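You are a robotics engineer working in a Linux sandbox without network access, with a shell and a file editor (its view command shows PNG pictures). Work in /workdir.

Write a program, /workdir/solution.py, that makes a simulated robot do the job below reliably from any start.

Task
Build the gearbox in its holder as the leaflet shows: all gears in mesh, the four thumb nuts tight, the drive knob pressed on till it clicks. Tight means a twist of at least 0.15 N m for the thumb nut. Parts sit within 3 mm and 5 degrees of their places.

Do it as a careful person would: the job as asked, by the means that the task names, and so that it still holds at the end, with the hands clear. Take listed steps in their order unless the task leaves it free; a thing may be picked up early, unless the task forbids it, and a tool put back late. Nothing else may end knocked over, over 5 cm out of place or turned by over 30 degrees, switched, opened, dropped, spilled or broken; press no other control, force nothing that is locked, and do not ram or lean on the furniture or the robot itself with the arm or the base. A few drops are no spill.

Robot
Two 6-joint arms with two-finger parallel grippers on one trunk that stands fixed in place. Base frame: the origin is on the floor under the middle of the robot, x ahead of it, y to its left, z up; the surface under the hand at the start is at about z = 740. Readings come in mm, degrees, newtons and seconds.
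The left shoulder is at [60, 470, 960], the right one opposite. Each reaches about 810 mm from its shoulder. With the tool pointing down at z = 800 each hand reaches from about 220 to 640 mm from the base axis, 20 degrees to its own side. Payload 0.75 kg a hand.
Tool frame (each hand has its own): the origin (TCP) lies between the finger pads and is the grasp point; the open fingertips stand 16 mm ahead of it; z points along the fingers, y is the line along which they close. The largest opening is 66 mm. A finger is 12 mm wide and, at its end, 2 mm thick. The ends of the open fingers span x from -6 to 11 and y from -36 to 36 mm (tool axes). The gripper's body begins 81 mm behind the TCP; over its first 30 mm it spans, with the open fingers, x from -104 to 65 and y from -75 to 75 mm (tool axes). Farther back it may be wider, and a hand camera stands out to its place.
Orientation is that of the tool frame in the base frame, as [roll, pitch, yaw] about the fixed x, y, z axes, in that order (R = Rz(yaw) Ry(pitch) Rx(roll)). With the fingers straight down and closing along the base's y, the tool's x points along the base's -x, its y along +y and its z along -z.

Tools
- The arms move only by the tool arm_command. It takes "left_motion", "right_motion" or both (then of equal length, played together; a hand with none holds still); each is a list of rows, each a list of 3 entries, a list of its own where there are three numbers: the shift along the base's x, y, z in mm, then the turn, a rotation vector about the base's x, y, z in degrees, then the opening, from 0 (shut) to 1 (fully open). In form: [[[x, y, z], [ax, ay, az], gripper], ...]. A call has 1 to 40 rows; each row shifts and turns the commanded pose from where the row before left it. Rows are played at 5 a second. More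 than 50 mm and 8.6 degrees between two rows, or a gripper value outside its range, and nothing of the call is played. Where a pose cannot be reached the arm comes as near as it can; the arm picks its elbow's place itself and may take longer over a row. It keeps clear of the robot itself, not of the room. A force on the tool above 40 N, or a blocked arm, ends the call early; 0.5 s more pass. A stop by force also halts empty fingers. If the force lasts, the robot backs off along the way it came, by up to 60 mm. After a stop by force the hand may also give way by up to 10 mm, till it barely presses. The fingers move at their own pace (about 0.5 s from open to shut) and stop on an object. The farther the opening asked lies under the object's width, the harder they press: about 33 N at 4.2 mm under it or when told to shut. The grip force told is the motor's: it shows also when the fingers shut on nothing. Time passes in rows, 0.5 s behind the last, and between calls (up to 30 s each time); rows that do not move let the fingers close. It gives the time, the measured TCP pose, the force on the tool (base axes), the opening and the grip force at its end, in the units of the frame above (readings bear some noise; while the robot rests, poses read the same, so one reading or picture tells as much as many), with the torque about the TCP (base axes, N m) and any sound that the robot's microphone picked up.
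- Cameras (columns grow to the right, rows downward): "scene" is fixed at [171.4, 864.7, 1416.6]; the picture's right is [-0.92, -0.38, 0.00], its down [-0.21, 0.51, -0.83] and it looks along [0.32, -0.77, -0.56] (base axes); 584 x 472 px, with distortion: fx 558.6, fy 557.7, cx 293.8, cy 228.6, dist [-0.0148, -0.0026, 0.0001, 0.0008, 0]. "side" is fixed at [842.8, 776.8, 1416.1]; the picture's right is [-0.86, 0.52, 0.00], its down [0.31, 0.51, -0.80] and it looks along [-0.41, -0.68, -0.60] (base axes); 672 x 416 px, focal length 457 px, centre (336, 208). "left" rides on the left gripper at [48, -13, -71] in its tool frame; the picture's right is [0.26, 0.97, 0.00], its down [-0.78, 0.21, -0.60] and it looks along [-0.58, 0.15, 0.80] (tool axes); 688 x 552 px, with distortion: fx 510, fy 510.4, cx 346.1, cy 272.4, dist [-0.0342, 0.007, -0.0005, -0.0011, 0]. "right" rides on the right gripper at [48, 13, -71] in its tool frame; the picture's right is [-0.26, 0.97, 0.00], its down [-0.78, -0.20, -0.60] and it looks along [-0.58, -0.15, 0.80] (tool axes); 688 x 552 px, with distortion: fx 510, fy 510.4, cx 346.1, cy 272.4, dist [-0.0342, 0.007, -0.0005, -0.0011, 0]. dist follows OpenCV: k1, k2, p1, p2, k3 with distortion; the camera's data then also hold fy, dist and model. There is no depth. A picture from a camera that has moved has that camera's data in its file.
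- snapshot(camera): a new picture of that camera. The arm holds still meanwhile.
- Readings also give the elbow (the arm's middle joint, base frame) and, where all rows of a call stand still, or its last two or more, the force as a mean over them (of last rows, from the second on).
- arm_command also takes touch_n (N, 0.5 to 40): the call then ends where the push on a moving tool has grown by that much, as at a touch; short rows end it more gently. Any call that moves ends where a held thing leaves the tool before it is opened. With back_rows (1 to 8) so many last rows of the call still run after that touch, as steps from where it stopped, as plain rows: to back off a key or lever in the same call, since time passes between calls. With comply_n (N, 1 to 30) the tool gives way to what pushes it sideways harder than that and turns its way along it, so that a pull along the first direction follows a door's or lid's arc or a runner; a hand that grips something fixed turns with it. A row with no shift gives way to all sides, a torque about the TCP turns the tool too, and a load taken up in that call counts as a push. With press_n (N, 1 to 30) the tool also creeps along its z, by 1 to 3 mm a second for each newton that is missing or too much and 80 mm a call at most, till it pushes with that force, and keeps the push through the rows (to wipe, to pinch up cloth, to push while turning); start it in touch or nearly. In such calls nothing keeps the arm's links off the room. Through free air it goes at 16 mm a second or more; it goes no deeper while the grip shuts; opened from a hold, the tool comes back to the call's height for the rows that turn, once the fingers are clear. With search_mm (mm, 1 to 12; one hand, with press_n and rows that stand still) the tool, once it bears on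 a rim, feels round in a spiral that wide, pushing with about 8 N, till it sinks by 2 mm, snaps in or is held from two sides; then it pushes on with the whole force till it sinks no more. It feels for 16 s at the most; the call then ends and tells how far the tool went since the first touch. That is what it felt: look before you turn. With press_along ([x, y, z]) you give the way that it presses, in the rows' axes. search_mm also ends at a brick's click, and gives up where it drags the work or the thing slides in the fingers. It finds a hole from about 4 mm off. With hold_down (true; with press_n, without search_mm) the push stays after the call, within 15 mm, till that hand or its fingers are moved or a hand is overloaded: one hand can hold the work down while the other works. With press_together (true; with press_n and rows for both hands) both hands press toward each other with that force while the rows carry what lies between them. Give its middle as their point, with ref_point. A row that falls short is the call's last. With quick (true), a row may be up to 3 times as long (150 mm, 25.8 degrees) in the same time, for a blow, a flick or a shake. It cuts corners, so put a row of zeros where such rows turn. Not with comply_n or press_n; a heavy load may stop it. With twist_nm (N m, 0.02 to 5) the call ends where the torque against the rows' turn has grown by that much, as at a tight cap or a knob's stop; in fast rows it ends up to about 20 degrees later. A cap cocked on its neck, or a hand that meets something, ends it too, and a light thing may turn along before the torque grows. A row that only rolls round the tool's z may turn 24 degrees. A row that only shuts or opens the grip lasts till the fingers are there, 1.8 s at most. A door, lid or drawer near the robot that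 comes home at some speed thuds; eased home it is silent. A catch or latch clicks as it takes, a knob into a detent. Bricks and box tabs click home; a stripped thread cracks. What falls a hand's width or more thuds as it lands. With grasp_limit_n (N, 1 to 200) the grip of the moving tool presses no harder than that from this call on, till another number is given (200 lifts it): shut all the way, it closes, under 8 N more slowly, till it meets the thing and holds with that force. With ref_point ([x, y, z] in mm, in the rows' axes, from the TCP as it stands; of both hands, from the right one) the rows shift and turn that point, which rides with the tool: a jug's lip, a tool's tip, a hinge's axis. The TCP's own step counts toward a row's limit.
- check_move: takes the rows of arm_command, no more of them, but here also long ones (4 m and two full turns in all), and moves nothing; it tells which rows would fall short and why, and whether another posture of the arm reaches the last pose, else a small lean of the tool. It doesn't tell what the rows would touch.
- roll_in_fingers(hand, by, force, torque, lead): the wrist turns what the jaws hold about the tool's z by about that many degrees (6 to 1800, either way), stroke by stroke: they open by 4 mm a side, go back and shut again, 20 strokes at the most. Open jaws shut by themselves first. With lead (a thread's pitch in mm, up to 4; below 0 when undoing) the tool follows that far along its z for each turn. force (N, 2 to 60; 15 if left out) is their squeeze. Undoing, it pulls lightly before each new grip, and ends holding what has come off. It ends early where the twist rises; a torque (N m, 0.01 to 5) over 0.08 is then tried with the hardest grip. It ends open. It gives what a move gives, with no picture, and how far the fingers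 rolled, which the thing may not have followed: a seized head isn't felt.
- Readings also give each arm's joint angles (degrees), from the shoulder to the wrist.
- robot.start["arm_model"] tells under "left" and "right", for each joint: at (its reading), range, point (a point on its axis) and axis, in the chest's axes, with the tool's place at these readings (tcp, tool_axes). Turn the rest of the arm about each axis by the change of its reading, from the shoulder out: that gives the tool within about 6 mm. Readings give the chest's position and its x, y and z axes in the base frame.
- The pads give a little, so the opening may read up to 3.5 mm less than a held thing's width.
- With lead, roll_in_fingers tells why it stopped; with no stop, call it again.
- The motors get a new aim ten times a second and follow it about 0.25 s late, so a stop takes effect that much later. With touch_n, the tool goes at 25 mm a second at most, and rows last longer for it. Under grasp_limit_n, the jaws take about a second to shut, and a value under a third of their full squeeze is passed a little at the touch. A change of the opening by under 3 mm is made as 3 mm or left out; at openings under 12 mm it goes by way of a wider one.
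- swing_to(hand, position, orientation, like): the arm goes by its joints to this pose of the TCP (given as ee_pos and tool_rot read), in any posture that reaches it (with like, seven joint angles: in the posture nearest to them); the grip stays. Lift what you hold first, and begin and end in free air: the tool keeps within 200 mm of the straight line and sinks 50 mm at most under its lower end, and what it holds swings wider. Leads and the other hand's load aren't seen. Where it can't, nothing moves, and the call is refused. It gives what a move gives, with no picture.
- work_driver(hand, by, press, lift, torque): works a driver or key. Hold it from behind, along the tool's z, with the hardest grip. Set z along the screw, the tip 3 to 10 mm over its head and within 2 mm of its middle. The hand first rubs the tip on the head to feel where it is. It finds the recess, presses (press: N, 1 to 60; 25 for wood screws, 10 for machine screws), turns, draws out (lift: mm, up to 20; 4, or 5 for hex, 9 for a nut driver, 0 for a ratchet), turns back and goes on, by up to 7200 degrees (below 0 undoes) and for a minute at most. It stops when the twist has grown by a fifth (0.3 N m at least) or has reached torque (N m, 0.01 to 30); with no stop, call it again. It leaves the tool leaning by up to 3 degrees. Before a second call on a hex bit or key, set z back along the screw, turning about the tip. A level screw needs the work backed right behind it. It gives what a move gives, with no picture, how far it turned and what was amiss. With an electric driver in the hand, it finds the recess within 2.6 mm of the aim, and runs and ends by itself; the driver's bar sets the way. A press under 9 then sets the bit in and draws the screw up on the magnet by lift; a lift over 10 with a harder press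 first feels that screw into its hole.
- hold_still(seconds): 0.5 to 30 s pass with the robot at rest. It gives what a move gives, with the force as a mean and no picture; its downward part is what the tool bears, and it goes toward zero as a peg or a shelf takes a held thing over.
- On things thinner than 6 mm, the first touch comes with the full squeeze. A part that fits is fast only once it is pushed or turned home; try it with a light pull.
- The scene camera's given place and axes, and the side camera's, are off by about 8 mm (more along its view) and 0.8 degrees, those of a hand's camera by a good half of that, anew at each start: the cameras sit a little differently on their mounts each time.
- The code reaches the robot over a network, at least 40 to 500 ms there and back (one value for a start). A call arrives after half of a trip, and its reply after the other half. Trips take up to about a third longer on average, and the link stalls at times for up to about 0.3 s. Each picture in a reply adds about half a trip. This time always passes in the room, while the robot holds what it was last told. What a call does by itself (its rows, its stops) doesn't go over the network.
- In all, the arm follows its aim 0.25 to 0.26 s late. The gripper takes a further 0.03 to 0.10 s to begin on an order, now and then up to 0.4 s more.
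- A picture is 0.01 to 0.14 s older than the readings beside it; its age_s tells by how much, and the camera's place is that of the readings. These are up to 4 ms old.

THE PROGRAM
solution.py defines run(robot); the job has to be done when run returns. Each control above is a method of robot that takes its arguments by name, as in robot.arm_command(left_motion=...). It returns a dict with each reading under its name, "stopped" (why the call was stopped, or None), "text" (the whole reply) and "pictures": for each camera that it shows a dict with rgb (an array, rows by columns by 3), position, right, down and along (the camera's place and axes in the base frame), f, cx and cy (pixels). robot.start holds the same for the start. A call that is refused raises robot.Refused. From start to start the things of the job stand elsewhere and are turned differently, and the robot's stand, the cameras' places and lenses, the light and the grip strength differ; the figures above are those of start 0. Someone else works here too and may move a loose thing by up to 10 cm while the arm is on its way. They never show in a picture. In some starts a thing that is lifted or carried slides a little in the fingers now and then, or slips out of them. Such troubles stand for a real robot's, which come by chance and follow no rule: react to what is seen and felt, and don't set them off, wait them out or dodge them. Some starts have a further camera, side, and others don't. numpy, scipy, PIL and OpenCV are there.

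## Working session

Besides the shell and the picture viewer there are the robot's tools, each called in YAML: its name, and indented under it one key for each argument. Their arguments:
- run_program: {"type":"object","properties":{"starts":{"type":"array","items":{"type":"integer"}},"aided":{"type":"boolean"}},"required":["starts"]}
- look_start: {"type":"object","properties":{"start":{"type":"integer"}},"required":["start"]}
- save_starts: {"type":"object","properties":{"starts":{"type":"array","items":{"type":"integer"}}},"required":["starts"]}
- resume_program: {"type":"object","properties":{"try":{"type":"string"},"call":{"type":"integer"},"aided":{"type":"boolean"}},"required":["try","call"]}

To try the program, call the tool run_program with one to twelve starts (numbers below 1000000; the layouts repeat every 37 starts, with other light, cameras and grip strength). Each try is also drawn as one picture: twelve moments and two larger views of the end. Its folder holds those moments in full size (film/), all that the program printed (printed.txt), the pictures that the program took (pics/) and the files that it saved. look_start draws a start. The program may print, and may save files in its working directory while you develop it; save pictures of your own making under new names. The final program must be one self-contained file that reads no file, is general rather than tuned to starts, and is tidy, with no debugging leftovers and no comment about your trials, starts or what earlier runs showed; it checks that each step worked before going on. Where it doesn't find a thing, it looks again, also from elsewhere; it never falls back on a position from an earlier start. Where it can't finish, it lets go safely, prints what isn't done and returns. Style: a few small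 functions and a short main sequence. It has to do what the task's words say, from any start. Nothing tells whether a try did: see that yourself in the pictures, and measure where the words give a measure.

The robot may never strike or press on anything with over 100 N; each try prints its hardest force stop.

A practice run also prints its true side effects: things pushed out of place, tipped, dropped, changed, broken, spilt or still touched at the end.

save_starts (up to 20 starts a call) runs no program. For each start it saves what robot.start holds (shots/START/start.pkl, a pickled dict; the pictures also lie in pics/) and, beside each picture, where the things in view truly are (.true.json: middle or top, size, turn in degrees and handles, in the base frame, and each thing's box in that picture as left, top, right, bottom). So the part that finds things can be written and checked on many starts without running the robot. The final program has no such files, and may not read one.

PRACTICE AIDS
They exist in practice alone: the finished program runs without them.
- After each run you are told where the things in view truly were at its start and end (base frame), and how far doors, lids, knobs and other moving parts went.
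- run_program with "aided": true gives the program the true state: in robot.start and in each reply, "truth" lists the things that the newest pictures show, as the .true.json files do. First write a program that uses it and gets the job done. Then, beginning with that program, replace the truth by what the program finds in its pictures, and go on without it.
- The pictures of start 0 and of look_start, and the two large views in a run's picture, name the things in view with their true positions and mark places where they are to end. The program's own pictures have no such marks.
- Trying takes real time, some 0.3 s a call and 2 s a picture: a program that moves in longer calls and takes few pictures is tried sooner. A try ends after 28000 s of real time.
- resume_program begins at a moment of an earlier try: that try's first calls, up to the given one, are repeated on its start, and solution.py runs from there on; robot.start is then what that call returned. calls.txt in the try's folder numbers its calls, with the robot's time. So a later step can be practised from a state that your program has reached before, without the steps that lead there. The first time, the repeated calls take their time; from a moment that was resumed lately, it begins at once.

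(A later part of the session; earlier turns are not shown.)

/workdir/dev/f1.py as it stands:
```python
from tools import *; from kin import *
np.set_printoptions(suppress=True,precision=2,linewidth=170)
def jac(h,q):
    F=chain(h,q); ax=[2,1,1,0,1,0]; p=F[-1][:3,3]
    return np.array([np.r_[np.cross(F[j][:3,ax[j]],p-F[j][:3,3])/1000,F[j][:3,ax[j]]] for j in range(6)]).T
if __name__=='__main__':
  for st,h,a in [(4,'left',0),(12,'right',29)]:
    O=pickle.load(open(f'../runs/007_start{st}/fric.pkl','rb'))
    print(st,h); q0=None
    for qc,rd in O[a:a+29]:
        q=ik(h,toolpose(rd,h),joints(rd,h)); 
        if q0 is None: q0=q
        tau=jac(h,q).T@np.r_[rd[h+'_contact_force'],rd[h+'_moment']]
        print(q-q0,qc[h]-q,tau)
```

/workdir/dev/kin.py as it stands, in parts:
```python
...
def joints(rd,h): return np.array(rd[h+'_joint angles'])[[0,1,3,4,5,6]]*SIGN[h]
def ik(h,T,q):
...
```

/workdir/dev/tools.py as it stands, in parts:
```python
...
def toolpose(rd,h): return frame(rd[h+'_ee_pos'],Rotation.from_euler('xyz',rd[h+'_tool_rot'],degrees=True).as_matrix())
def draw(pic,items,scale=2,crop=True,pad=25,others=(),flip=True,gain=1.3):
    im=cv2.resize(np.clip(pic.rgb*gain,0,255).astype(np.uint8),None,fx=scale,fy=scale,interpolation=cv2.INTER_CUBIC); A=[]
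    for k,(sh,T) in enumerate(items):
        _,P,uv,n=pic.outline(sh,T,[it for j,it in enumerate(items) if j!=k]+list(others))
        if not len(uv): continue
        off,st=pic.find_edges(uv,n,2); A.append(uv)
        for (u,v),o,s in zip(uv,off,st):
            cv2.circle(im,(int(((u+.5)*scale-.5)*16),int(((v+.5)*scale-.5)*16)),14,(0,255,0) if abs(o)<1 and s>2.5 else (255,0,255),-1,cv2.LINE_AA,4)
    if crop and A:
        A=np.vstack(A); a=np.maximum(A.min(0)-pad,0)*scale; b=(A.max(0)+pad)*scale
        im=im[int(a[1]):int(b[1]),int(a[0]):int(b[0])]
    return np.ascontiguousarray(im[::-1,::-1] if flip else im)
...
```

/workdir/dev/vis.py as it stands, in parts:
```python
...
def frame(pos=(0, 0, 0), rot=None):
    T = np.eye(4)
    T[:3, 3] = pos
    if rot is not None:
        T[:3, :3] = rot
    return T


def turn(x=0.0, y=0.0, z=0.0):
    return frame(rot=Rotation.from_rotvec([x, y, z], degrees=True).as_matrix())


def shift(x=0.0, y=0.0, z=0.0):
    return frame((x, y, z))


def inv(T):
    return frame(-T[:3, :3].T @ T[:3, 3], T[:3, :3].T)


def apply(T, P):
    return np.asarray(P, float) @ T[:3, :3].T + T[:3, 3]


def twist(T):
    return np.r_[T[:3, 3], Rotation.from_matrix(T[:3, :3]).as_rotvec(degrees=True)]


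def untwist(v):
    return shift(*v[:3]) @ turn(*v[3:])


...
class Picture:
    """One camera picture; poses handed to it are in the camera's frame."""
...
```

View /workdir/pics/a.png

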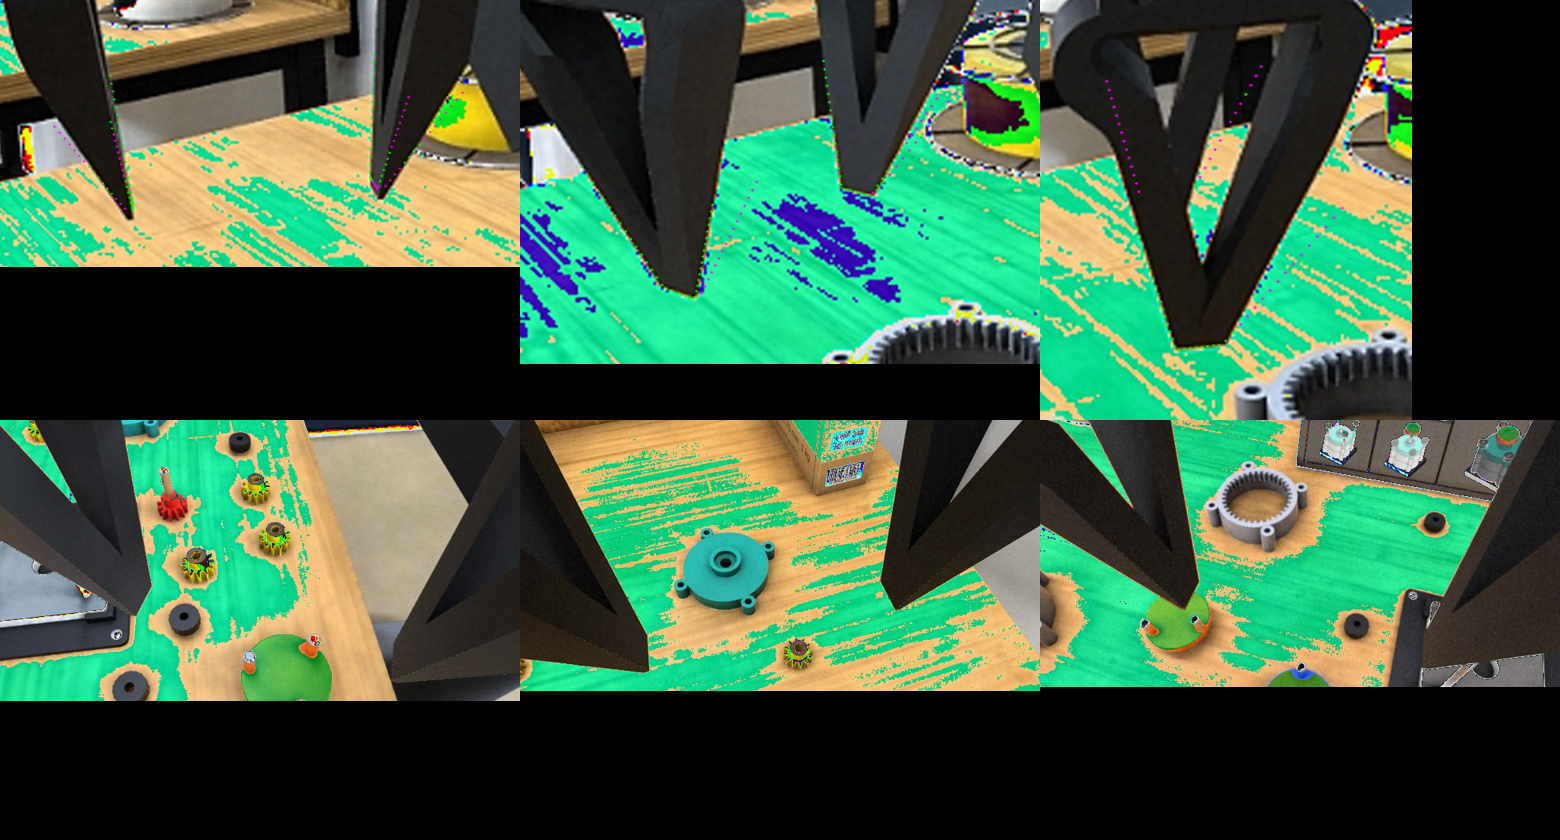

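```bash
cd /workdir/dev; sed -i 's/np.clip(pic.rgb\*gain,0,255)/np.clip(pic.rgb*float(gain),0,255)/' tools.py
python3 - <<'E'
import pickle,numpy as np
for i in range(0,37,6):
    s=pickle.load(open(f'../shots/{i}/start.pkl','rb')); print(s['chest position'],s['arm_model']['left']['point'][1],s['arm_model']['right']['point'][1],s['pictures']['left']['dist'],s['pictures']['left']['cx'])
E
cat > arm.py <<'E'
from vis import *

JOINT_AXES = (2, 1, 1, 0, 1, 0)
JOINT_LIMITS = np.array([[-170, -100, 5, -100, 10, -165], [170, 68, 172, 100, 120, 165]])
LINK_MASSES = ((0.8, 20, 210), (0.32, 105, 0), (0.41, 50, 0), (0.12, 45, 0), (0.75, 20, 0))
SAG = np.array([0, -0.03, 0.09, 0.1, 0.08, 0])
SLIDING = np.array([0.17, 1.1, 0.4, 0.1, 0.12, 0.15])
STICKING = np.array([0.3, 1.35, 0.7, 0.6, 0.55, 0.45])


def links(q):
    """Frames of the six joints and of the tool, from the shoulder."""
    frames, T = [], np.eye(4)
    for axis, angle, (x, z) in zip(JOINT_AXES, np.radians(q - (0, 0, 90, 0, 0, 0)),
                                   ((0, 0), (0, 0), (59.55, 300), (200, 0), (100, 0), (105, 0))):
        step, i, j = shift(x, 0, z), (axis + 1) % 3, (axis + 2) % 3
        step[i, i] = step[j, j] = np.cos(angle)
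        step[j, i], step[i, j] = np.sin(angle), -np.sin(angle)
        T = T @ step
        frames.append(T)
    return frames + [T @ np.array([[0, 0, 1, 95.0], [0, 1, 0, 0], [-1, 0, 0, 0], [0, 0, 0, 1]])]


def jacobian(q, point=(0, 0, 0)):
    """Shift (mm) of a point of the tool and its turn (degrees), in base axes, for each degree of each joint."""
    frames = links(q)
    axes = np.array([T[:3, a] for T, a in zip(frames, JOINT_AXES)])
    arms = apply(frames[-1], point) - [T[:3, 3] for T in frames[:6]]
    return np.c_[np.radians(np.cross(axes, arms)), axes].T


def weight_torques(q):
    frames = links(q)
    centres = np.array([apply(T, (x, 0, z)) for T, (_, x, z) in zip(frames[1:], LINK_MASSES)])
    weights = np.outer([m for m, _, _ in LINK_MASSES], (0, 0, -9.81e-3))
    return np.array([np.cross(centres - frames[j][:3, 3], weights)[max(j - 1, 0):].sum(0) @ frames[j][:3, JOINT_AXES[j]]
                     for j in range(6)])


def solve_joints(T):
    """Joint angles for a tool pose given from the shoulder, and how far the wrist is stretched (mm)."""
    wrist = T[:3, 3] - 200 * T[:3, 2]
    upper, far = np.hypot(59.55, 300), np.linalg.norm(wrist)
    at_shoulder = np.arccos(np.clip((upper ** 2 + far ** 2 - 300 ** 2) / (2 * upper * far), -1, 1))
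    at_elbow = np.arccos(np.clip((far ** 2 - upper ** 2 - 300 ** 2) / (2 * upper * 300), -1, 1))
    kink = np.arctan2(59.55, 300)
    waist, shoulder = np.arctan2(wrist[1], wrist[0]), np.arccos(wrist[2] / far) - at_shoulder - kink
    c, s = np.cos(waist), np.sin(waist)
    cp, sp = np.sin(shoulder + at_elbow + kink), -np.cos(shoulder + at_elbow + kink)
    R = np.array([[c * cp, s * cp, -sp], [-s, c, 0], [c * sp, s * sp, cp]]) @ T[:3, :3]
    return np.degrees([waist, shoulder, at_elbow + kink, np.arctan2(R[1, 2], -R[2, 2]),
                       np.arccos(np.clip(R[0, 2], -1, 1)), np.arctan2(R[0, 1], -R[0, 0])]), far


def gap(A, B):
    """Shift and turn, in base axes, that take pose A to pose B."""
    return np.r_[B[:3, 3] - A[:3, 3], twist(frame(rot=B[:3, :3] @ A[:3, :3].T))[3:]]


def leaning(heading, lean):
    """Tool orientation with the fingers down, tipped by lean toward the heading; they close level."""
    return turn(z=heading) @ turn(y=180 - lean)


def camera_pose(data):
    U, _, V = np.linalg.svd(np.array([data['right'], data['down'], data['along']]).T)
    return frame(data['position'], U @ V)


class Arm:
    """One arm. Poses are true ones: the joints' zero errors, sag and friction are made up for here."""

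    def __init__(self, robot, name):
        self.robot, self.name = robot, name
        start = robot.start
        self.shoulder = np.add(start['chest position'], start['arm_model'][name]['point'][1])
        self.signs = np.array([-1, 1, 1, -1, 1, -1]) if name == 'left' else np.ones(6)
        self.zeros, self.mount_error, self.opening = np.zeros(6), np.zeros(6), 66.0
        self.read(start)
        self.aim = self.q.copy()
        self.given_mount = untwist(np.array([48.1, -12.8, -70.8, -31.14, -23.97, 72.44]) if name == 'left' else
                                   np.array([48.1, 12.8, -70.8, -25.67, -33.36, 100.79]))

    def motor_pose(self, q):
        return shift(*self.shoulder) @ links(q)[-1]

    def pose_at(self, q):
        return self.motor_pose(q + self.zeros + SAG * weight_torques(q))

    @property
    def pose(self):
        return self.pose_at(self.q)

    @property
    def mount(self):
        return self.given_mount @ untwist(self.mount_error)

    def joints_for(self, T):
        q = solve_joints(shift(*-self.shoulder) @ T)[0] - self.zeros
        return q - SAG * weight_torques(q)

    def reaches(self, T, stretch=588):
        q, far = solve_joints(shift(*-self.shoulder) @ T)
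        return far < stretch and (q > JOINT_LIMITS[0]).all() and (q < JOINT_LIMITS[1]).all()

    def bearing(self, point):
        return np.degrees(np.arctan2(point[1] - self.shoulder[1], point[0] - self.shoulder[0]))

    def match_joints(self, q, T, weight):
        """Joint angles near the read ones that give the read pose, which is the finer reading."""
        J, W = jacobian(q), np.square([1, 1, 1, weight, weight, weight])
        return q + np.linalg.solve(J.T @ (J * W[:, None]) + np.eye(6), J.T @ (W * gap(self.motor_pose(q), T)))

    def read(self, reply):
        told = frame(reply[self.name + '_ee_pos'],
                     Rotation.from_euler('xyz', reply[self.name + '_tool_rot'], degrees=True).as_matrix())
        self.q = self.match_joints(np.array(reply[self.name + '_joint angles'])[[0, 1, 3, 4, 5, 6]] * self.signs, told, 1)
        self.width = reply[self.name + '_width']
        self.reply = reply

    def look(self):
        data = self.robot.snapshot(camera=self.name)['pictures'][self.name]
        self.q = self.match_joints(self.q, camera_pose(data) @ inv(self.given_mount), 10)
        return Picture(data)

    def play(self, aims, opening=None, **options):
        """Send joint aims as rows of the arm's command."""
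        if opening is not None:
            self.opening = opening
        rows, T = [], self.motor_pose(self.aim)
        for aim in aims:
            U = self.motor_pose(aim)
            step = gap(T, U)
            n = int(max(np.linalg.norm(step[:3]) / 49, np.linalg.norm(step[3:]) / 8.5)) + 1
            rows += n * [[(step[:3] / n).tolist(), (step[3:] / n).tolist(), float(np.clip(self.opening / 66, 0, 1))]]
            T = U
        for k in range(0, len(rows), 40):
            self.read(self.robot.arm_command(**{self.name + '_motion': rows[k:k + 40]}, **options))
            if self.reply['stopped']:
                self.aim = self.q.copy()
                return False
        self.aim = aims[-1]
        return True

    def path(self, A, B, speed):
        """Poses from A to B, swinging about the shoulder, a row apart and easing in and out."""
        a, b = (shift(*self.shoulder) @ turn(z=self.bearing(T[:3, 3])) for T in (A, B))
        near, step, swing = inv(a) @ A, gap(inv(a) @ A, inv(b) @ B), twist(inv(a) @ b)[5]
        whole = gap(A, B)
        n = int(max(np.linalg.norm(whole[:3]) / speed, np.linalg.norm(whole[3:]) / 6)) + 2
        t = np.arange(1, n + 1) / n
        return [a @ turn(z=swing * s) @ frame(near[:3, 3] + s * step[:3], turn(*s * step[3:])[:3, :3] @ near[:3, :3])
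                for s in t - 0.4 * np.sin(2 * np.pi * t) / (2 * np.pi)]

    def follow(self, goals, rest=1, free=True, **options):
        """Go through joint goals, leading each joint by its friction."""
        aims, last, lead = [], self.q, np.clip(self.aim - self.q, -SLIDING, SLIDING)
        for goal in goals:
            moved = np.abs(goal - last) > 0.03
            lead = np.where(moved, np.sign(goal - last) * SLIDING, lead)
            last = np.where(moved, goal, last)
            aims.append(goal + lead)
        start = self.q
        done = self.play(aims + rest * aims[-1:], **options)
        if done and free:
            seen = self.aim - self.q
            slid = np.clip((np.abs(self.q - start) - 0.5) / 4, 0, 0.7) * (np.sign(self.q - start) == np.sign(lead))
            self.aim = self.q + np.clip(seen + slid * (lead - seen), -STICKING, STICKING)
        return done

    def move(self, *poses, speed=35, **options):
        goals, T = [], self.pose
        for pose in poses:
            goals += [self.joints_for(U) for U in self.path(T, pose, speed)]
            T = pose
        return self.follow(goals, **options)
E
cat > t1.py <<'E'
from arm import *
np.set_printoptions(suppress=True,precision=2,linewidth=170)
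import pickle,types
s=pickle.load(open('../shots/4/start.pkl','rb'))
for h in('left','right'):
    a=Arm(types.SimpleNamespace(start=s),h); print(a.q,a.joints_for(a.pose),weight_torques(a.q),gap(a.motor_pose(a.q)@a.given_mount,camera_pose(s['pictures'][h])))
    T=shift(500,100,800)@leaning(-20,25); print(gap(a.pose_at(a.joints_for(T)),T),a.joints_for(T),leaning(0,0)[:3,:3].ravel(),leaning(0,25)[:3,2])
E
python3 t1.py
cat > build.sh <<'E'
#!/bin/bash
cd /workdir/dev; cat "$@" | grep -v -E '^from (vis|arm|parts|cell|job|plan|tools|devlog) import' > ../solution.py; python3 -m py_compile ../solution.py
E
chmod +x build.sh
cat > exp6.py <<'E'
import pickle
def fine(a,T,pt,log,tag,back):
    dq=a.joints_for(T)-a.q
    J=jacobian(a.q,pt); e=apply(T,pt)-apply(a.pose,pt)
    dq[3:]*=np.abs(dq[3:])>0.8
    dq[:3]=np.linalg.solve(J[:3,:3],e-J[:3,3:]@dq[3:])
    if abs(dq[2])<0.07:
        dq[2]=0; dq[:2]=np.linalg.lstsq(J[:3,:2],e-J[:3,3:]@dq[3:],rcond=None)[0]
    if abs(dq[1])<0.05: dq[1]=0
    if abs(dq[0])<0.02: dq[0]=0
    lead=np.where(dq!=0,np.sign(dq)*SLIDING,np.r_[np.clip((a.aim-a.q)[:2],-SLIDING[:2]*.8,SLIDING[:2]*.8),0,0,0,0])
    aims=[]
    if back and 0<abs(dq[2])<0.8:
        lead[2]=SLIDING[2]; g=a.q+dq+lead; b=g.copy(); b[2]-=2*SLIDING[2]+back
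        aims=[b,b,(b+g)/2+np.eye(6)[2]*.3]
    g=a.q+dq+lead
    q0=a.q; a.play(aims+[g,g]); log.append((tag,a.name,q0,dq,lead,a.q,apply(a.pose,pt)-apply(T,pt),gap(T,a.pose)))
    a.aim=a.q+np.clip(a.aim-a.q,-STICKING,STICKING)
def run(robot):
    L,Rr=Arm(robot,'left'),Arm(robot,'right'); log=[]
    Rr.move(shift(330,-450,1000)@leaning(0,0))
    rng=np.random.default_rng(0); pt=(0,0,25)
    for i in range(18):
        a=L; p=np.array([rng.uniform(430,540),rng.uniform(60,200),880]); T=shift(*p)@leaning(a.bearing(p)+rng.uniform(-25,25),rng.uniform(22,28))
        if not a.reaches(T): continue
        a.move(shift(0,0,40)@T); q0=a.q; a.move(T,speed=15)
        log.append(('move',a.name,q0,a.joints_for(T)-q0,a.aim-a.q,a.q,apply(a.pose,pt)-apply(T,pt),gap(T,a.pose)))
        back=[0,0.9,1.5][i%3]
        for k in range(5): fine(a,T,pt,log,f'fine{back}',back)
    pickle.dump(log,open('log.pkl','wb'))
E
./build.sh vis.py arm.py exp6.py
```

```text
[-0.1, -0.1, 960.1] [60.0, 470.0, 0.0] [60.0, -470.0, 0.0] [-0.0342  0.007  -0.0005 -0.0011  0.    ] 346.1
[-0.1, 0.0, 960.0] [60.0, 470.0, 0.0] [60.0, -470.0, 0.0] [-0.0342  0.007  -0.0005 -0.0011  0.    ] 346.1
[0.0, 0.2, 960.1] [60.0, 470.0, 0.0] [60.0, -470.0, 0.0] [-0.0342  0.007  -0.0005 -0.0011  0.    ] 346.1
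[0.1, -0.0, 959.9] [60.0, 470.0, 0.0] [60.0, -470.0, 0.0] [-0.0342  0.007  -0.0005 -0.0011  0.    ] 346.1
[0.2, -0.1, 960.1] [60.0, 470.0, 0.0] [60.0, -470.0, 0.0] [-0.0342  0.007  -0.0005 -0.0011  0.    ] 346.1
[0.0, 0.2, 960.0] [60.0, 470.0, 0.0] [60.0, -470.0, 0.0] [-0.0342  0.007  -0.0005 -0.0011  0.    ] 346.1
[0.1, 0.0, 960.1] [60.0, 470.0, 0.0] [60.0, -470.0, 0.0] [-0.0342  0.007  -0.0005 -0.0011  0.    ] 346.1
[-52.78  21.63  63.25   0.03  95.78 -52.79] [-52.78  21.63  63.25   0.03  95.78 -52.79] [ 0.    7.23  3.87 -0.   -0.01 -0.  ] [ 1.04  0.07 -0.08 -0.02  0.06  0.05]
[ 0. -0. -0.  0.  0. -0.] [-43.41  42.06  80.69  16.95  35.18 -35.39] [-1.  0.  0.  0.  1.  0. -0.  0. -1.] [ 0.42  0.   -0.91]
[40.78  8.44 87.9   0.14 84.23 40.68] [40.78  8.44 87.9   0.14 84.23 40.68] [ 0.    5.87  3.86 -0.   -0.01  0.  ] [-0.14 -0.08  0.13 -0.06  0.   -0.01]
[48.23 80.07  2.86  0.   -0.    0.  ] [ 58.94  77.33  10.87 -24.58  86.93  79.22] [-1.  0.  0.  0.  1.  0. -0.  0. -1.] [ 0.42  0.   -0.91]
```

run_program:
  starts: [12]

```text
start 12: the program ran to its end; ended at 175 s after 127 calls; force stops 0; side effects: none; picture: runs/009_start12/film.png
truly, at the start (base frame, mm): output carrier middle [513.0, 438.0, 763.0], turned -53.0 degrees; middle carrier middle [548.0, 226.0, 764.0], turned 138.0 degrees; sun gear middle [678.0, 280.0, 766.0], turned -107.0 degrees; ring gear middle [352.0, 479.0, 755.0], turned 152.0 degrees; planet gear middle [542.0, -325.0, 750.0], turned -76.0 degrees; planet gear middle [400.0, 21.0, 750.0], turned 87.0 degrees; planet gear middle [333.0, -300.0, 750.0], turned -127.0 degrees; ring gear middle [422.0, 289.0, 755.0], turned 165.0 degrees; planet gear middle [375.0, -128.0, 750.0], turned 165.0 degrees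; planet gear middle [349.0, 156.0, 750.0], turned -109.0 degrees; planet gear middle [345.0, -8.0, 750.0], turned -174.0 degrees; gearbox cover middle [524.0, -72.0, 753.0], turned -86.0 degrees; ball bearing middle [466.0, -243.0, 759.0], turned -107.0 degrees; thumb nut middle [608.0, 0.0, 747.0], turned 124.0 degrees; thumb nut middle [320.0, 356.0, 747.0], turned 56.0 degrees; thumb nut middle [318.0, 59.0, 747.0], turned 105.0 degrees
truly, at the end (base frame, mm): output carrier middle [513.0, 438.0, 763.0], turned -53.0 degrees; middle carrier middle [548.0, 226.0, 764.0], turned 138.0 degrees; sun gear middle [678.0, 280.0, 766.0], turned -107.0 degrees; ring gear middle [352.0, 479.0, 755.0], turned 152.0 degrees; planet gear middle [542.0, -325.0, 750.0], turned -76.0 degrees; planet gear middle [400.0, 21.0, 750.0], turned 87.0 degrees; planet gear middle [333.0, -300.0, 750.0], turned -127.0 degrees; ring gear middle [422.0, 289.0, 755.0], turned 165.0 degrees; planet gear middle [375.0, -128.0, 750.0], turned 165.0 degrees; planet gear middle [349.0, 156.0, 750.0], turned -109.0 degrees; planet gear middle [345.0, -8.0, 750.0], turned -174.0 degrees; gearbox cover middle [524.0, -72.0, 753.0], turned -86.0 degrees; ball bearing middle [466.0, -243.0, 759.0], turned -107.0 degrees; thumb nut middle [608.0, 0.0, 747.0], turned 124.0 degrees; thumb nut middle [320.0, 356.0, 747.0], turned 56.0 degrees; thumb nut middle [318.0, 59.0, 747.0], turned 105.0 degrees
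```

```bash
cd /workdir/dev; cat > f3.py <<'E'
from arm import *
import pickle,sys,glob
np.set_printoptions(suppress=True,precision=2,linewidth=200)
f=lambda v,s=1:' '.join('%4.0f'%(x*s) for x in v)
for tag,h,q0,dq,lead,q,e,g in pickle.load(open(sorted(glob.glob('../runs/*/log.pkl'))[-1],'rb')):
    r=turn(z=-q[0])[:3,:3]@e
    if tag=='move': print('\n move qerr',f(q-q0-dq,100),' e',f(r,10),end=' ')
    else: print('|',tag[4:] if 0 else '',f(r,10),end='')
E
python3 f3.py
```

```text
 move qerr    7   42   26  -24   28   63  e  -31   -2  -60 |    20  -10   10|    -2    7   -5|    -6    2  -22|    -2    2  -15|     0   -1   -7
 move qerr  -28  -38   47   90  -13  -72  e  -16   -7   10 |    -8   -2   -7|     0    9   -2|    -1   -1   -3|     0   -2   -2|     1    2   -2
 move qerr   -4    3  -28   13   45   -1  e    1    2    8 |    -3    2   -8|    -1   -1    0|     0   -1    2|     0   -3    4|     6    0    8
 move qerr    8   -4   17  -55    6   53  e  -11   -8  -10 |    15    2   -3|     9    5  -10|     1    4  -15|     1    1  -29|     0    1  -27
 move qerr   14  -46   23  -68   38   48  e  -17   -6   28 |    10   16   -0|    12    3    7|     7  -19    5|    17    1   22|    -2   -3   -2
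 move qerr  -11  -42   34   22   10  -28  e  -16   -5   18 |   -14   14  -12|    -8   -2   -5|   -18   19  -11|   -14    8  -12|    -6   13   -3
 move qerr  -16   -5    0   33   36  -24  e   -9   -4    3 |    15   -2    1|     2    0  -11|     1    1  -10|     2    0   -6|     4    2   -3
 move qerr  -15  -42   -9    1   13  -14  e    9  -14   45 |     4  -13   23|     3  -13   21|     3  -10   18|     4   -9   17|     4   -8   14
 move qerr   -2  -61   37   -9   32  -12  e  -24   -4   27 |    -6   -3   -4|   -20    3  -19|   -28   -7  -32|   -14    4    0|     5   -9    3
 move qerr  -19  -12   42   89   13  -71  e  -24    5  -10 |     8   -8   -1|     2   -7   -2|     2   -5    3|     4   -4    8|     5    1  -11
 move qerr   23  -11   30  -51    4   51  e  -17    9   -9 |   -13    4  -10|   -19   -1  -38|    10    7   -5|    -0   -2  -18|    -3   -3  -16
 move qerr   17  -33   31  -60   53   87  e  -30   -1    5 |     2  -13  -10|     3  -10  -10|    14   -6    8|     9    4    8|     1  -23   -9
 move qerr  -14  -24  -19   54   42  -77  e    3    3   28 |     2  -18   10|     3  -19    8|     1    7    5|    -0    0   -8|     5   11   10
 move qerr   19   14  -30  -36   76   71  e  -15    8   -6 |    -8   -2  -48|    -4   -6  -53|     1    1  -27|   -21   -7  -55|     7    4   10
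 move qerr    4  -32   17  -22    7   29  e   -7   -2   19 |    14    1   22|     1    3   -1|   -11   -8   -6|    22    3   11|   -18  -11   -3
 move qerr   -2  -23   62  -30   -6   43  e  -28   -9  -13 |     5   -2    6|     5   -2    5|     1    5   -4|    -0   -5   -3|     2    9   -1
 move qerr  -14  -47   44    3  -28  -33  e  -10  -10   20 |   -18   -2   -7|   -21    8  -20|   -15   -9  -16|   -10    9  -12|   -21  -15  -27
 move qerr  -13    2   12   55   25  -59  e  -15    0  -13 |   -13   12  -22|     8    7   -1|    -3    2  -18|    -4    2  -15|    -3    2  -13
```

```bash
cd /workdir/dev; cat > f3.py <<'E'
from arm import *
import pickle,sys,glob
np.set_printoptions(suppress=True,precision=2,linewidth=200)
f=lambda v,s=1:' '.join('%4.0f'%(x*s) for x in v)
L=pickle.load(open(sorted(glob.glob('../runs/*/log.pkl'))[-1],'rb'))
for k,(tag,h,q0,dq,lead,q,e,g) in enumerate(L):
    if k//6 in (0,3,5,7,13,16): print(tag[:7].ljust(7),'want',f(dq,100),'| lead',f(lead,100),'| got',f(q-q0,100))
E
python3 f3.py
```

```text
move    want  -52  164  355   52 -665   34 | lead  -24   85   32   34  -21  -41 | got  -45  206  381   27 -637   97
fine0   want    0  -31  -46    0   -0   -0 | lead  -14 -110  -40    0    0    0 | got    2   -1 -114  -28   32    0
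fine0   want   10  -17   44    0   -0   -0 | lead   17 -110   40    0    0    0 | got   23   -2   25  -18   31    4
fine0   want  -12  -37   69    0  -91   -0 | lead  -17 -110   40    0  -12    0 | got   -4   -7   51  -13  -62    7
fine0   want  -27  -20  -11   84   -0   -0 | lead  -17 -110  -40   10    0    0 | got  -20    1  -25   71   18   -1
fine0   want   -2  -14    0    0   -0   -0 | lead  -17 -110    0    0    0    0 | got   -5   -9    4    2   -9   -3
move    want   -5  179  387   67 -584  -99 | lead  -25  113   35   60  -14  -45 | got    3  175  404   12 -578  -46
fine0   want    7    6  -24    0   -0   -0 | lead   17  110  -40    0    0    0 | got    7   29  -56    8   -9  -41
fine0   want   -2  -27   40    0    0   -0 | lead  -17 -110   40    0    0    0 | got    2    0   10   -1    0   -4
fine0   want   -4  -27   30    0    0   -0 | lead  -17 -110   40    0    0    0 | got   -3   -3   11    9   11   -9
fine0   want   -4  -20    9    0   -0    0 | lead  -17 -110   40    0    0    0 | got   -2   -1   33   -0  -45   -7
fine0   want    0  -36   16    0    0    0 | lead  -14 -110   40    0    0    0 | got   -1   -3    1   -0    2   -0
move    want    0  288  367    0 -647  -44 | lead   -6  132   30  -32  -15   11 | got  -11  246  401   23 -637  -71
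fine1.5 want    5   45  -40   -0   -0    0 | lead   17  110   40    0    0    0 | got   17   36   -1   16  -22   -0
fine1.5 want  -14    0  -24   -0    0    0 | lead  -17   88   40    0    0    0 | got  -20    2  -18   10   14  -13
fine1.5 want    2    0  -15   -0   -0    0 | lead   17   86   40    0    0    0 | got   15    0    6   23   18  -17
fine1.5 want  -20    9  -32   -0   -0    0 | lead  -17  110   40    0    0    0 | got  -11    4   -4   -1   -5    9
fine1.5 want   -8    0  -25   -0   -0    0 | lead  -17   88   40    0    0    0 | got  -11   -2   -8   70   -5  -49
move    want   15  267  384  126 -647 -124 | lead   30  134   43    9  -16   -4 | got    0  224  375  127 -634 -139
fine0.9 want   14   46    0   -0   -0    0 | lead   17  110    0    0    0    0 | got    0   20    6    2   -5   -1
fine0.9 want   14   23    0   -0   -0    0 | lead   17  110    0    0    0    0 | got    1    2   -1   -1    2    1
fine0.9 want   13   21    0   -0   -0    0 | lead   17  110    0    0    0    0 | got    2    3    1    1   -2    1
fine0.9 want   11   18    0   -0   -0    0 | lead   17  110    0    0    0    0 | got    1    3   -3    0   -2    0
fine0.9 want    9   18    0   -0   -0    0 | lead   17  110    0    0    0    0 | got    1    3    0    0   -0    0
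move    want  -19  115  473   48 -580   24 | lead  -30   98   49   46  -35  -45 | got    0  130  443   12 -504   94
fine0.9 want   -7   16  -36    0   -0   -0 | lead  -17  110   40    0    0    0 | got   -0   53  -18  -31  -19   40
fine0.9 want    0  -44    0    0   -0 -110 | lead  -14 -110    0    0    0  -15 | got    0  -12   41  -18  -62  -99
fine0.9 want  -19  -58   13   86    0   -0 | lead  -17 -110   40   10    0    0 | got  -15  -41   35   72  -41   13
fine0.9 want    0  -33   13    0    0   -0 | lead  -14 -110   40    0    0    0 | got   -3  -16   80  -20  -42    3
fine0.9 want    8    0 -106    0   88   -0 | lead   17  -88  -40    0   12    0 | got   12   -6 -107   -3   74   17
move    want  -16  326  376 -234 -678  271 | lead   -3  130   27  -12   -4   33 | got  -30  279  420 -230 -706  238
fine0.9 want   11   40  -27   -0    0    0 | lead   17  110   40    0    0    0 | got    3   28   -4   32   14  -35
fine0.9 want    0   15  -33   -0    0    0 | lead   14  110   40    0    0    0 | got    1   11    5   39  -10  -20
fine0.9 want   -8    0  -34   -0    0   89 | lead  -17   88   40    0    0   15 | got  -22   -1   -2    9  -18   98
fine0.9 want   29    0  -16  -83    0   -0 | lead   17   88   40  -10    0    0 | got   25    1   -9  -18    9  -66
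fine0.9 want  -10    0  -17   -0    0    0 | lead  -17   87   40    0    0    0 | got  -35    4   22   29  -19  -13
```

```bash
cd /workdir/dev; cat > f4.py <<'E'
from f1 import *
O=pickle.load(open(f'../runs/008_start4/fric.pkl','rb'))
h='left'
E=[];W=[]
for qc,rd in O:
    q=ik(h,toolpose(rd,h),joints(rd,h)); q=(q+joints(rd,h))/2; E.append(qc[h]-q); W.append(np.r_[rd[h+'_contact_force'],rd[h+'_moment']])
E=np.array(E);W=np.array(W); J=jac(h,q)
for e,w in list(zip(E,W))[8:40]: print(e-E.mean(0),w)
A=np.linalg.lstsq(np.c_[E-E.mean(0),np.ones(len(E))],W,rcond=None)[0]; print(A); print((np.c_[E-E.mean(0),np.ones(len(E))]@A-W).std(0)); print(J.T@A[:6].T)
E
python3 f4.py
```

```text
[ 0.18 -1.52  0.52  0.09 -0.49  0.15] [ 4.7  -3.2  -2.6  -0.03  0.05  0.01]
[ 0.23 -1.49  0.54  0.1  -0.5   0.2 ] [ 3.5  -3.4  -3.1  -0.08 -0.05  0.02]
[ 0.15 -1.53  0.6   0.19 -0.57  0.1 ] [ 2.5  -0.8  -2.9  -0.12 -0.09  0.02]
[ 0.11 -1.59  0.76  0.19 -0.72  0.09] [ 0.8  -0.7  -3.4  -0.1  -0.16  0.  ]
[ 0.08 -1.6   0.78  0.22 -0.73  0.04] [ 6.3  -6.   -2.2   0.01  0.11  0.02]
[ 0.13 -1.59  0.84  0.22 -0.8   0.09] [ 6.2  -5.5  -2.    0.    0.08  0.02]
[ 0.1  -1.59  0.77  0.22 -0.82  0.1 ] [ 5.9  -6.2  -2.2  -0.07  0.06  0.01]
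[ 0.14 -1.4   0.47  0.29 -0.31  0.12] [ 9.6  -8.   -1.2   0.08  0.18  0.03]
[ 0.18 -1.35  0.42  0.25 -0.27  0.14] [ 4.7  -4.9  -2.   -0.05 -0.04  0.02]
[-0.15  0.53 -0.22  0.08 -0.07 -0.27] [-4.2   5.   -0.9  -0.06 -0.18 -0.03]
[-0.12  0.6  -0.29  0.02  0.03 -0.23] [-4.5   3.6  -1.   -0.04 -0.03  0.  ]
[-0.18  0.64 -0.28 -0.03  0.07 -0.29] [-3.4   4.1   0.2   0.01 -0.04 -0.04]
[-0.1   0.66 -0.29  0.04  0.1  -0.17] [-1.9   1.9   0.2   0.1   0.01 -0.01]
[-0.15  0.72 -0.34  0.03  0.15 -0.19] [-5.9   5.2  -0.3  -0.01 -0.12 -0.01]
[-0.2   0.77 -0.34 -0.02  0.25 -0.24] [-5.3   4.5  -0.2  -0.06 -0.12 -0.02]
[-0.23  0.79  0.12 -0.03 -0.29 -0.26] [-7.1   6.4  -0.3  -0.03 -0.19 -0.03]
[-0.19  0.84  0.04 -0.1  -0.15 -0.21] [-4.8   4.8   0.7  -0.06 -0.17 -0.03]
[-0.15  0.86  0.04 -0.11 -0.12 -0.21] [-0.4   0.6   2.2   0.02  0.05 -0.01]
[-0.11  0.91 -0.   -0.18 -0.13 -0.15] [ 0.6   0.7   1.2   0.04  0.04 -0.02]
[-0.05  0.95 -0.1  -0.22  0.03 -0.07] [-0.1  -0.7   2.    0.12  0.15 -0.05]
[-0.04  0.97 -0.11 -0.21  0.01 -0.1 ] [-0.8   1.2   2.    0.11  0.11 -0.06]
[ 0.02  1.02 -0.15 -0.32  0.06  0.05] [-4.1   3.6   1.1   0.05  0.03 -0.01]
[-0.03  1.   -0.18 -0.34  0.11 -0.06] [-3.4   4.    1.3  -0.01  0.03 -0.04]
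[-0.06  1.03 -0.24  0.31  0.17 -0.2 ] [-5.9   4.6   1.6  -0.01 -0.11  0.02]
[-0.1   1.07 -0.26  0.26  0.21 -0.24] [-3.5   3.4   0.8   0.1   0.07 -0.02]
[-0.15  1.11 -0.32  0.21  0.28 -0.29] [-2.3   2.3   1.9   0.14  0.11  0.  ]
[-0.15  1.12 -0.37 -0.1   0.27 -0.16] [-3.8   5.1   1.1   0.07  0.01 -0.02]
[ 0.05  1.04 -0.47 -0.38  0.4   0.21] [-1.7   2.4   1.7   0.17  0.13  0.01]
[-0.07  1.16 -0.67  0.02  0.69 -0.11] [-4.1   3.6   1.5   0.15  0.07  0.  ]
[-0.08  1.05 -0.52 -0.31  0.6  -0.06] [-3.1   3.8   1.1   0.09  0.03 -0.01]
[-0.06  1.04 -0.54 -0.03  0.45  0.  ] [-5.3   4.8   0.4  -0.12 -0.04 -0.03]
[-0.06  0.95 -0.68 -0.4   0.79  0.11] [-7.7   6.2   0.5  -0.05 -0.1  -0.03]
[[ 24.8  -21.99   7.24   0.72   0.98   0.  ]
 [ -2.31   2.25   2.1    0.04   0.04   0.  ]
 [  9.67  -9.18   6.11   0.33   0.46  -0.02]
 [ -3.47   2.42  -0.73  -0.12  -0.14   0.09]
 [  8.65  -8.59   5.09   0.38   0.47  -0.02]
 [-13.56  12.14  -4.29  -0.45  -0.43   0.09]
 [  0.04   0.11  -0.24   0.03   0.03  -0.01]]
[2.02 1.87 0.55 0.07 0.08 0.02]
[[  0.59   0.03  -0.05  -0.27  -0.2   -0.19]
 [ -5.63  -0.9   -4.04   0.57  -3.32   3.31]
 [-10.86   0.24  -5.43   1.28  -4.69   6.12]
 [ -0.22   0.    -0.19  -0.09  -0.18  -0.  ]
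 [ -5.5    0.51  -2.36   0.65  -2.03   3.08]
 [ -0.11  -0.01  -0.03  -0.07  -0.02  -0.07]]
```

```bash
cd /workdir/dev; cat > exp7.py <<'E'
import pickle
def run(robot):
    A=[Arm(robot,'left'),Arm(robot,'right')]; log=[]
    for a,p in zip(A,[(500,110,880),(500,-130,880)]):
        a.move(shift(*p)@leaning(a.bearing(p),24))
    def ax(a):
        b=turn(z=a.q[0])[:3,:3]; return b[:,0],b[:,1],b[:,2]
    def step(tag,l,r):
        mo={}
        for a,rows in zip(A,(l,r)):
            B=turn(z=a.q[0])[:3,:3]
            mo[a.name+'_motion']=[[(B@np.array(v[:3],float)).tolist(),(B@np.array(v[3:],float)).tolist(),1] for v in rows]
        rep=robot.arm_command(**mo)
        for a in A: a.read(rep)
        log.append((tag,[(np.array(rep[a.name+'_joint angles'])[[0,1,3,4,5,6]]*a.signs,a.q.copy()) for a in A]))
    step('pre',[[0,0,-25,0,0,0]],[[0,0,0,2,0,0]])
    for i in range(16): step('L pitch -.1 | R rx +.1',[[0,0,0,0,-.1,0]],[[0,0,0,.1,0,0]])
    for i in range(3): step('dither',[[0,0,1,0,0,0],[0,0,-1,0,0,0]]*5,[[0,0,1,0,0,0],[0,0,-1,0,0,0]]*5)
    for i in range(12): step('L rad +.5 | R tan +.5',[[.5,0,0,0,0,0]],[[0,.5,0,0,0,0]])
    for i in range(12): step('L rad -.5 | R tan -.5',[[-.5,0,0,0,0,0]],[[0,-.5,0,0,0,0]])
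    for i in range(8): step('L z -1 | R rz .1',[[0,0,-1,0,0,0]],[[0,0,0,0,0,.1]])
    pickle.dump(log,open('log.pkl','wb'))
E
./build.sh vis.py arm.py exp7.py
```

```text
(no output)
```

run_program:
  starts: [12]

```text
start 12: the program ran to its end; ended at 51 s after 54 calls; force stops 0; side effects: none; picture: runs/010_start12/film.png
truly, at the start (base frame, mm): output carrier middle [513.0, 438.0, 763.0], turned -53.0 degrees; middle carrier middle [548.0, 226.0, 764.0], turned 138.0 degrees; sun gear middle [678.0, 280.0, 766.0], turned -107.0 degrees; ring gear middle [352.0, 479.0, 755.0], turned 152.0 degrees; planet gear middle [542.0, -325.0, 750.0], turned -76.0 degrees; planet gear middle [400.0, 21.0, 750.0], turned 87.0 degrees; planet gear middle [333.0, -300.0, 750.0], turned -127.0 degrees; ring gear middle [422.0, 289.0, 755.0], turned 165.0 degrees; planet gear middle [375.0, -128.0, 750.0], turned 165.0 degrees; planet gear middle [349.0, 156.0, 750.0], turned -109.0 degrees; planet gear middle [345.0, -8.0, 750.0], turned -174.0 degrees; gearbox cover middle [524.0, -72.0, 753.0], turned -86.0 degrees; ball bearing middle [466.0, -243.0, 759.0], turned -107.0 degrees; thumb nut middle [608.0, 0.0, 747.0], turned 124.0 degrees; thumb nut middle [320.0, 356.0, 747.0], turned 56.0 degrees; thumb nut middle [318.0, 59.0, 747.0], turned 105.0 degrees
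truly, at the end (base frame, mm): output carrier middle [513.0, 438.0, 763.0], turned -53.0 degrees; middle carrier middle [548.0, 226.0, 764.0], turned 138.0 degrees; sun gear middle [678.0, 280.0, 766.0], turned -107.0 degrees; ring gear middle [352.0, 479.0, 755.0], turned 152.0 degrees; planet gear middle [542.0, -325.0, 750.0], turned -76.0 degrees; planet gear middle [400.0, 21.0, 750.0], turned 87.0 degrees; planet gear middle [333.0, -300.0, 750.0], turned -127.0 degrees; ring gear middle [422.0, 289.0, 755.0], turned 165.0 degrees; planet gear middle [375.0, -128.0, 750.0], turned 165.0 degrees; planet gear middle [349.0, 156.0, 750.0], turned -109.0 degrees; planet gear middle [345.0, -8.0, 750.0], turned -174.0 degrees; gearbox cover middle [524.0, -72.0, 753.0], turned -86.0 degrees; ball bearing middle [466.0, -243.0, 759.0], turned -107.0 degrees; thumb nut middle [608.0, 0.0, 747.0], turned 124.0 degrees; thumb nut middle [320.0, 356.0, 747.0], turned 56.0 degrees; thumb nut middle [318.0, 59.0, 747.0], turned 105.0 degrees
```

```bash
cd /workdir/dev; cat > f5.py <<'E'
from arm import *
import pickle,sys,glob
f=lambda v,s=1:' '.join('%4.0f'%(x*s) for x in v)
L=pickle.load(open(sorted(glob.glob('../runs/*/log.pkl'))[-1],'rb'))
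t0=None
for tag,v in L:
    if tag!=t0: print(tag); t0=tag
    s=''
    for (j,q),(j0,q0) in zip(v,L[0][1]):
        g=gap(links(q0)[-1],links(q)[-1]); B=turn(z=-q0[0])[:3,:3]
        s+=f(q-q0,100)+' ;'+f(B@g[:3],10)+' ;'+f(B@g[3:],10)+' || '
    print(s)
E
python3 f5.py
```

```text
pre
   0    0    0    0    0    0 ;   0    0    0 ;   0    0    0 ||    0    0    0    0    0    0 ;   0    0    0 ;   0    0    0 || 
L pitch -.1 | R rx +.1
   2    1   22    1  -21    1 ;  -6    3  -12 ;   0    0    0 ||   -2    2   -6   16    1   -2 ;   3    2    2 ;   1   -0   -1 || 
   4    3   24    1  -22    2 ;  -7    4  -15 ;   0    1    0 ||   -3   13  -11   15    0   -3 ;   4    1   -5 ;   1    0   -1 || 
   4    4   22    1  -18    2 ;  -7    4  -15 ;   0    1    0 ||   -3   13  -13   15   -4   -3 ;   6    0   -4 ;   1   -0   -1 || 
   7    5   45    2  -79    3 ;  -1    8  -22 ;   0   -3    1 ||   -6   29  -30   69   -2  -40 ;  14   10   -8 ;   5   -1    0 || 
   7    6   50   12  -78    4 ;  -5   10  -26 ;   1   -2    0 ||   -7   38  -41   69   -2  -40 ;  18    9  -10 ;   5   -1   -0 || 
   5    6   56   11  -78    3 ;  -7    8  -29 ;   1   -2   -0 ||   -7   39  -42   68   -2  -40 ;  19    9  -10 ;   5   -1   -0 || 
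   5    8   71   -0 -118   13 ;  -4    6  -34 ;   1   -4   -0 ||   -7   41  -52   69    0  -40 ;  23    9   -7 ;   5   -1   -0 || 
   6    7  112  -22 -158   33 ; -14    3  -52 ;  -0   -4   -1 ||  -20   41  -52  134   -2  -96 ;  25   12   -5 ;   8   -2    1 || 
   7    6  119  -22 -164   33 ; -16    4  -55 ;  -0   -4   -1 ||  -21   43  -58  139    3  -98 ;  26   12   -4 ;   9   -2    1 || 
   8    8  120  -22 -164   33 ; -16    5  -57 ;  -0   -4   -1 ||  -22   45  -60  139    1  -98 ;  28   11   -4 ;   9   -2    1 || 
   6   11  122  -22 -170   32 ; -16    2  -60 ;  -0   -4   -1 ||  -25   43  -56  169    3  -97 ;  26   15   -4 ;  11   -2   -1 || 
   7   12  123  -23 -171   29 ; -17    3  -62 ;  -1   -4   -0 ||  -26   43  -57  168    3  -98 ;  26   13   -4 ;  11   -2   -1 || 
  11   12  163  -22 -251   31 ; -14    8  -75 ;  -0   -8   -0 ||  -26   45  -56  168    1  -98 ;  26   13   -6 ;  11   -2   -1 || 
  10   11  170  -23 -260   31 ; -15    7  -77 ;  -0   -8   -0 ||  -39   45  -55  237   -1 -156 ;  27   16   -5 ;  15   -2    0 || 
  11   13  171  -23 -261   31 ; -15    8  -79 ;  -0   -8   -0 ||  -42   47  -55  241   -1 -159 ;  27   15   -6 ;  16   -2   -0 || 
  11   13  171  -22 -258   31 ; -17    8  -80 ;  -0   -7   -0 ||  -42   47  -55  241   -1 -159 ;  27   15   -6 ;  16   -2   -0 || 
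dither
  11   14  182  -22 -262   31 ; -22    8  -87 ;  -0   -7   -0 ||  -55   52  -64  245    2 -171 ;  31    3   -6 ;  15   -2   -0 || 
  10   15  195  -20 -275   30 ; -25    8  -94 ;  -0   -6   -0 ||  -56   55  -69  244    6 -171 ;  31    2   -7 ;  15   -2   -0 || 
  10   15  199  -20 -279   30 ; -26    8  -95 ;  -0   -7   -0 ||  -58   59  -71  247    9 -173 ;  31    1   -9 ;  16   -2   -1 || 
L rad +.5 | R tan +.5
  10   15  199  -20 -279   30 ; -26    8  -95 ;  -0   -7   -0 ||  -58   60  -71  247    8 -173 ;  31    1  -10 ;  16   -2   -1 || 
  11   15  195  -19 -275   30 ; -25    9  -94 ;  -0   -7   -0 ||  -58   60  -72  247    9 -173 ;  32    1  -10 ;  16   -2   -1 || 
  12   16  193  -19 -279   30 ; -23   10  -93 ;  -0   -7    0 ||  -58   61  -72  247    9 -173 ;  32    1  -11 ;  16   -2   -1 || 
  11   17  187  -19 -272   30 ; -22    9  -91 ;  -0   -7    0 ||  -58   60  -70  248    9 -169 ;  31    1  -11 ;  16   -1   -1 || 
  14   15  163  -22 -257   37 ; -13   11  -77 ;  -0   -8   -0 ||  -56   61  -70  249    8 -168 ;  31    3  -12 ;  16   -1   -1 || 
  14   17  155  -21 -254   37 ;  -9   12  -74 ;  -0   -8   -0 ||  -46   60  -68  246    2 -148 ;  31   12  -11 ;  16   -2   -2 || 
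  13   17  149  -22 -254   37 ;  -6   11  -70 ;  -0   -9   -0 ||  -44   60  -67  246    2 -147 ;  31   13  -12 ;  16   -2   -2 || 
  16   18  116  -22 -238   38 ;   7   14  -54 ;  -0  -10   -0 ||  -32   60  -65  237    1 -128 ;  30   23  -13 ;  16   -1   -2 || 
  15   25   80  -23 -223   38 ;  21   12  -42 ;  -0  -12   -0 ||  -31   62  -66  237    0 -128 ;  30   24  -14 ;  16   -1   -2 || 
  16   28   73  -22 -219   38 ;  23   13  -41 ;  -0  -12   -0 ||  -27   62  -66  234    4 -119 ;  29   27  -15 ;  16   -1   -2 || 
  15   34   60  -22 -212   38 ;  28   12  -40 ;  -0  -12   -0 ||  -14   66  -67  225    1 -100 ;  29   38  -18 ;  16   -1   -2 || 
  17   60   31  -22 -210   38 ;  38   14  -49 ;  -0  -12   -0 ||  -12   67  -67  225    0 -100 ;  29   39  -19 ;  16   -1   -2 || 
L rad -.5 | R tan -.5
  17   63   26  -22 -207   38 ;  39   14  -49 ;  -0  -12   -0 ||  -11   68  -67  226   -0  -99 ;  29   41  -20 ;  16   -1   -2 || 
  17   65   25  -22 -207   38 ;  39   14  -50 ;  -0  -12   -0 ||  -11   68  -65  226   -0  -99 ;  28   41  -21 ;  16   -0   -2 || 
  17   67   26  -22 -204   38 ;  38   14  -53 ;  -0  -11   -0 ||  -10   69  -65  226   -1  -99 ;  28   41  -22 ;  16   -0   -2 || 
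  18   65   34  -22 -207   38 ;  34   15  -56 ;  -0  -11   -0 ||  -11   70  -66  226    1  -99 ;  28   41  -22 ;  16   -0   -2 || 
  17   67   35  -22 -208   38 ;  34   14  -58 ;  -0  -11   -0 ||  -14   71  -67  228    1 -120 ;  29   39  -23 ;  16   -0   -0 || 
  19   73   60  -21 -218   39 ;  22   16  -78 ;   0   -9   -0 ||  -14   71  -67  228    1 -120 ;  29   39  -23 ;  16   -0   -0 || 
  19   73   65  -21 -221   39 ;  20   16  -80 ;   0   -8   -0 ||  -16   71  -65  229    1 -117 ;  28   37  -24 ;  16   -0   -1 || 
  17   69   97  -22 -219   38 ;   2   14  -96 ;  -0   -5   -0 ||  -25   75  -71  232   -1 -137 ;  31   28  -24 ;  15   -1   -0 || 
  17   68  103  -22 -228   38 ;   2   14  -97 ;  -0   -6   -0 ||  -29   75  -70  237   -1 -141 ;  30   26  -25 ;  16   -1   -0 || 
  17   67  131  -22 -248   39 ;  -8   14 -110 ;  -0   -5   -0 ||  -31   77  -72  237   -1 -142 ;  31   24  -25 ;  16   -1   -0 || 
  17   64  147  -22 -256   39 ; -14   14 -116 ;   0   -5   -0 ||  -43   76  -70  241   -0 -159 ;  31   13  -25 ;  15   -1   -0 || 
  18   68  176  -22 -265   39 ; -29   15 -136 ;   0   -2   -0 ||  -44   77  -71  241   -1 -159 ;  31   12  -26 ;  15   -1   -0 || 
L z -1 | R rz .1
  17   67  180  -22 -272   39 ; -28   14 -136 ;   0   -3   -0 ||  -46   76  -71  240   -1 -160 ;  31   11  -25 ;  15   -1   -0 || 
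  18   65  195  -22 -297   39 ; -29   15 -140 ;   0   -4   -0 ||  -47   76  -71  246   -1 -163 ;  31   11  -25 ;  16   -1   -1 || 
  17   65  196  -22 -297   39 ; -30   15 -141 ;   0   -4   -0 ||  -49   78  -71  247   -2 -159 ;  32    9  -26 ;  16   -1   -1 || 
  17   65  198  -22 -307   39 ; -27   15 -140 ;   0   -4   -0 ||  -49   79  -71  247   -2 -159 ;  32    9  -27 ;  16   -1   -1 || 
  17   65  213  -22 -327   39 ; -30   15 -146 ;   0   -5   -0 ||  -56   80  -72  296   -3 -269 ;  33   13  -26 ;  16   -2    6 || 
  17   65  212  -22 -327   40 ; -29   15 -146 ;   0   -5    0 ||  -57   80  -71  296   -3 -269 ;  33   12  -27 ;  16   -2    6 || 
  17   66  214  -22 -348   40 ; -24   15 -145 ;   0   -7    0 ||  -57   79  -65  296   -9 -269 ;  31   12  -29 ;  16   -2    6 || 
  16   68  214  -22 -355   40 ; -22   14 -146 ;   0   -7    0 ||  -57   79  -62  296  -13 -270 ;  31   12  -30 ;  16   -2    6 || 
```

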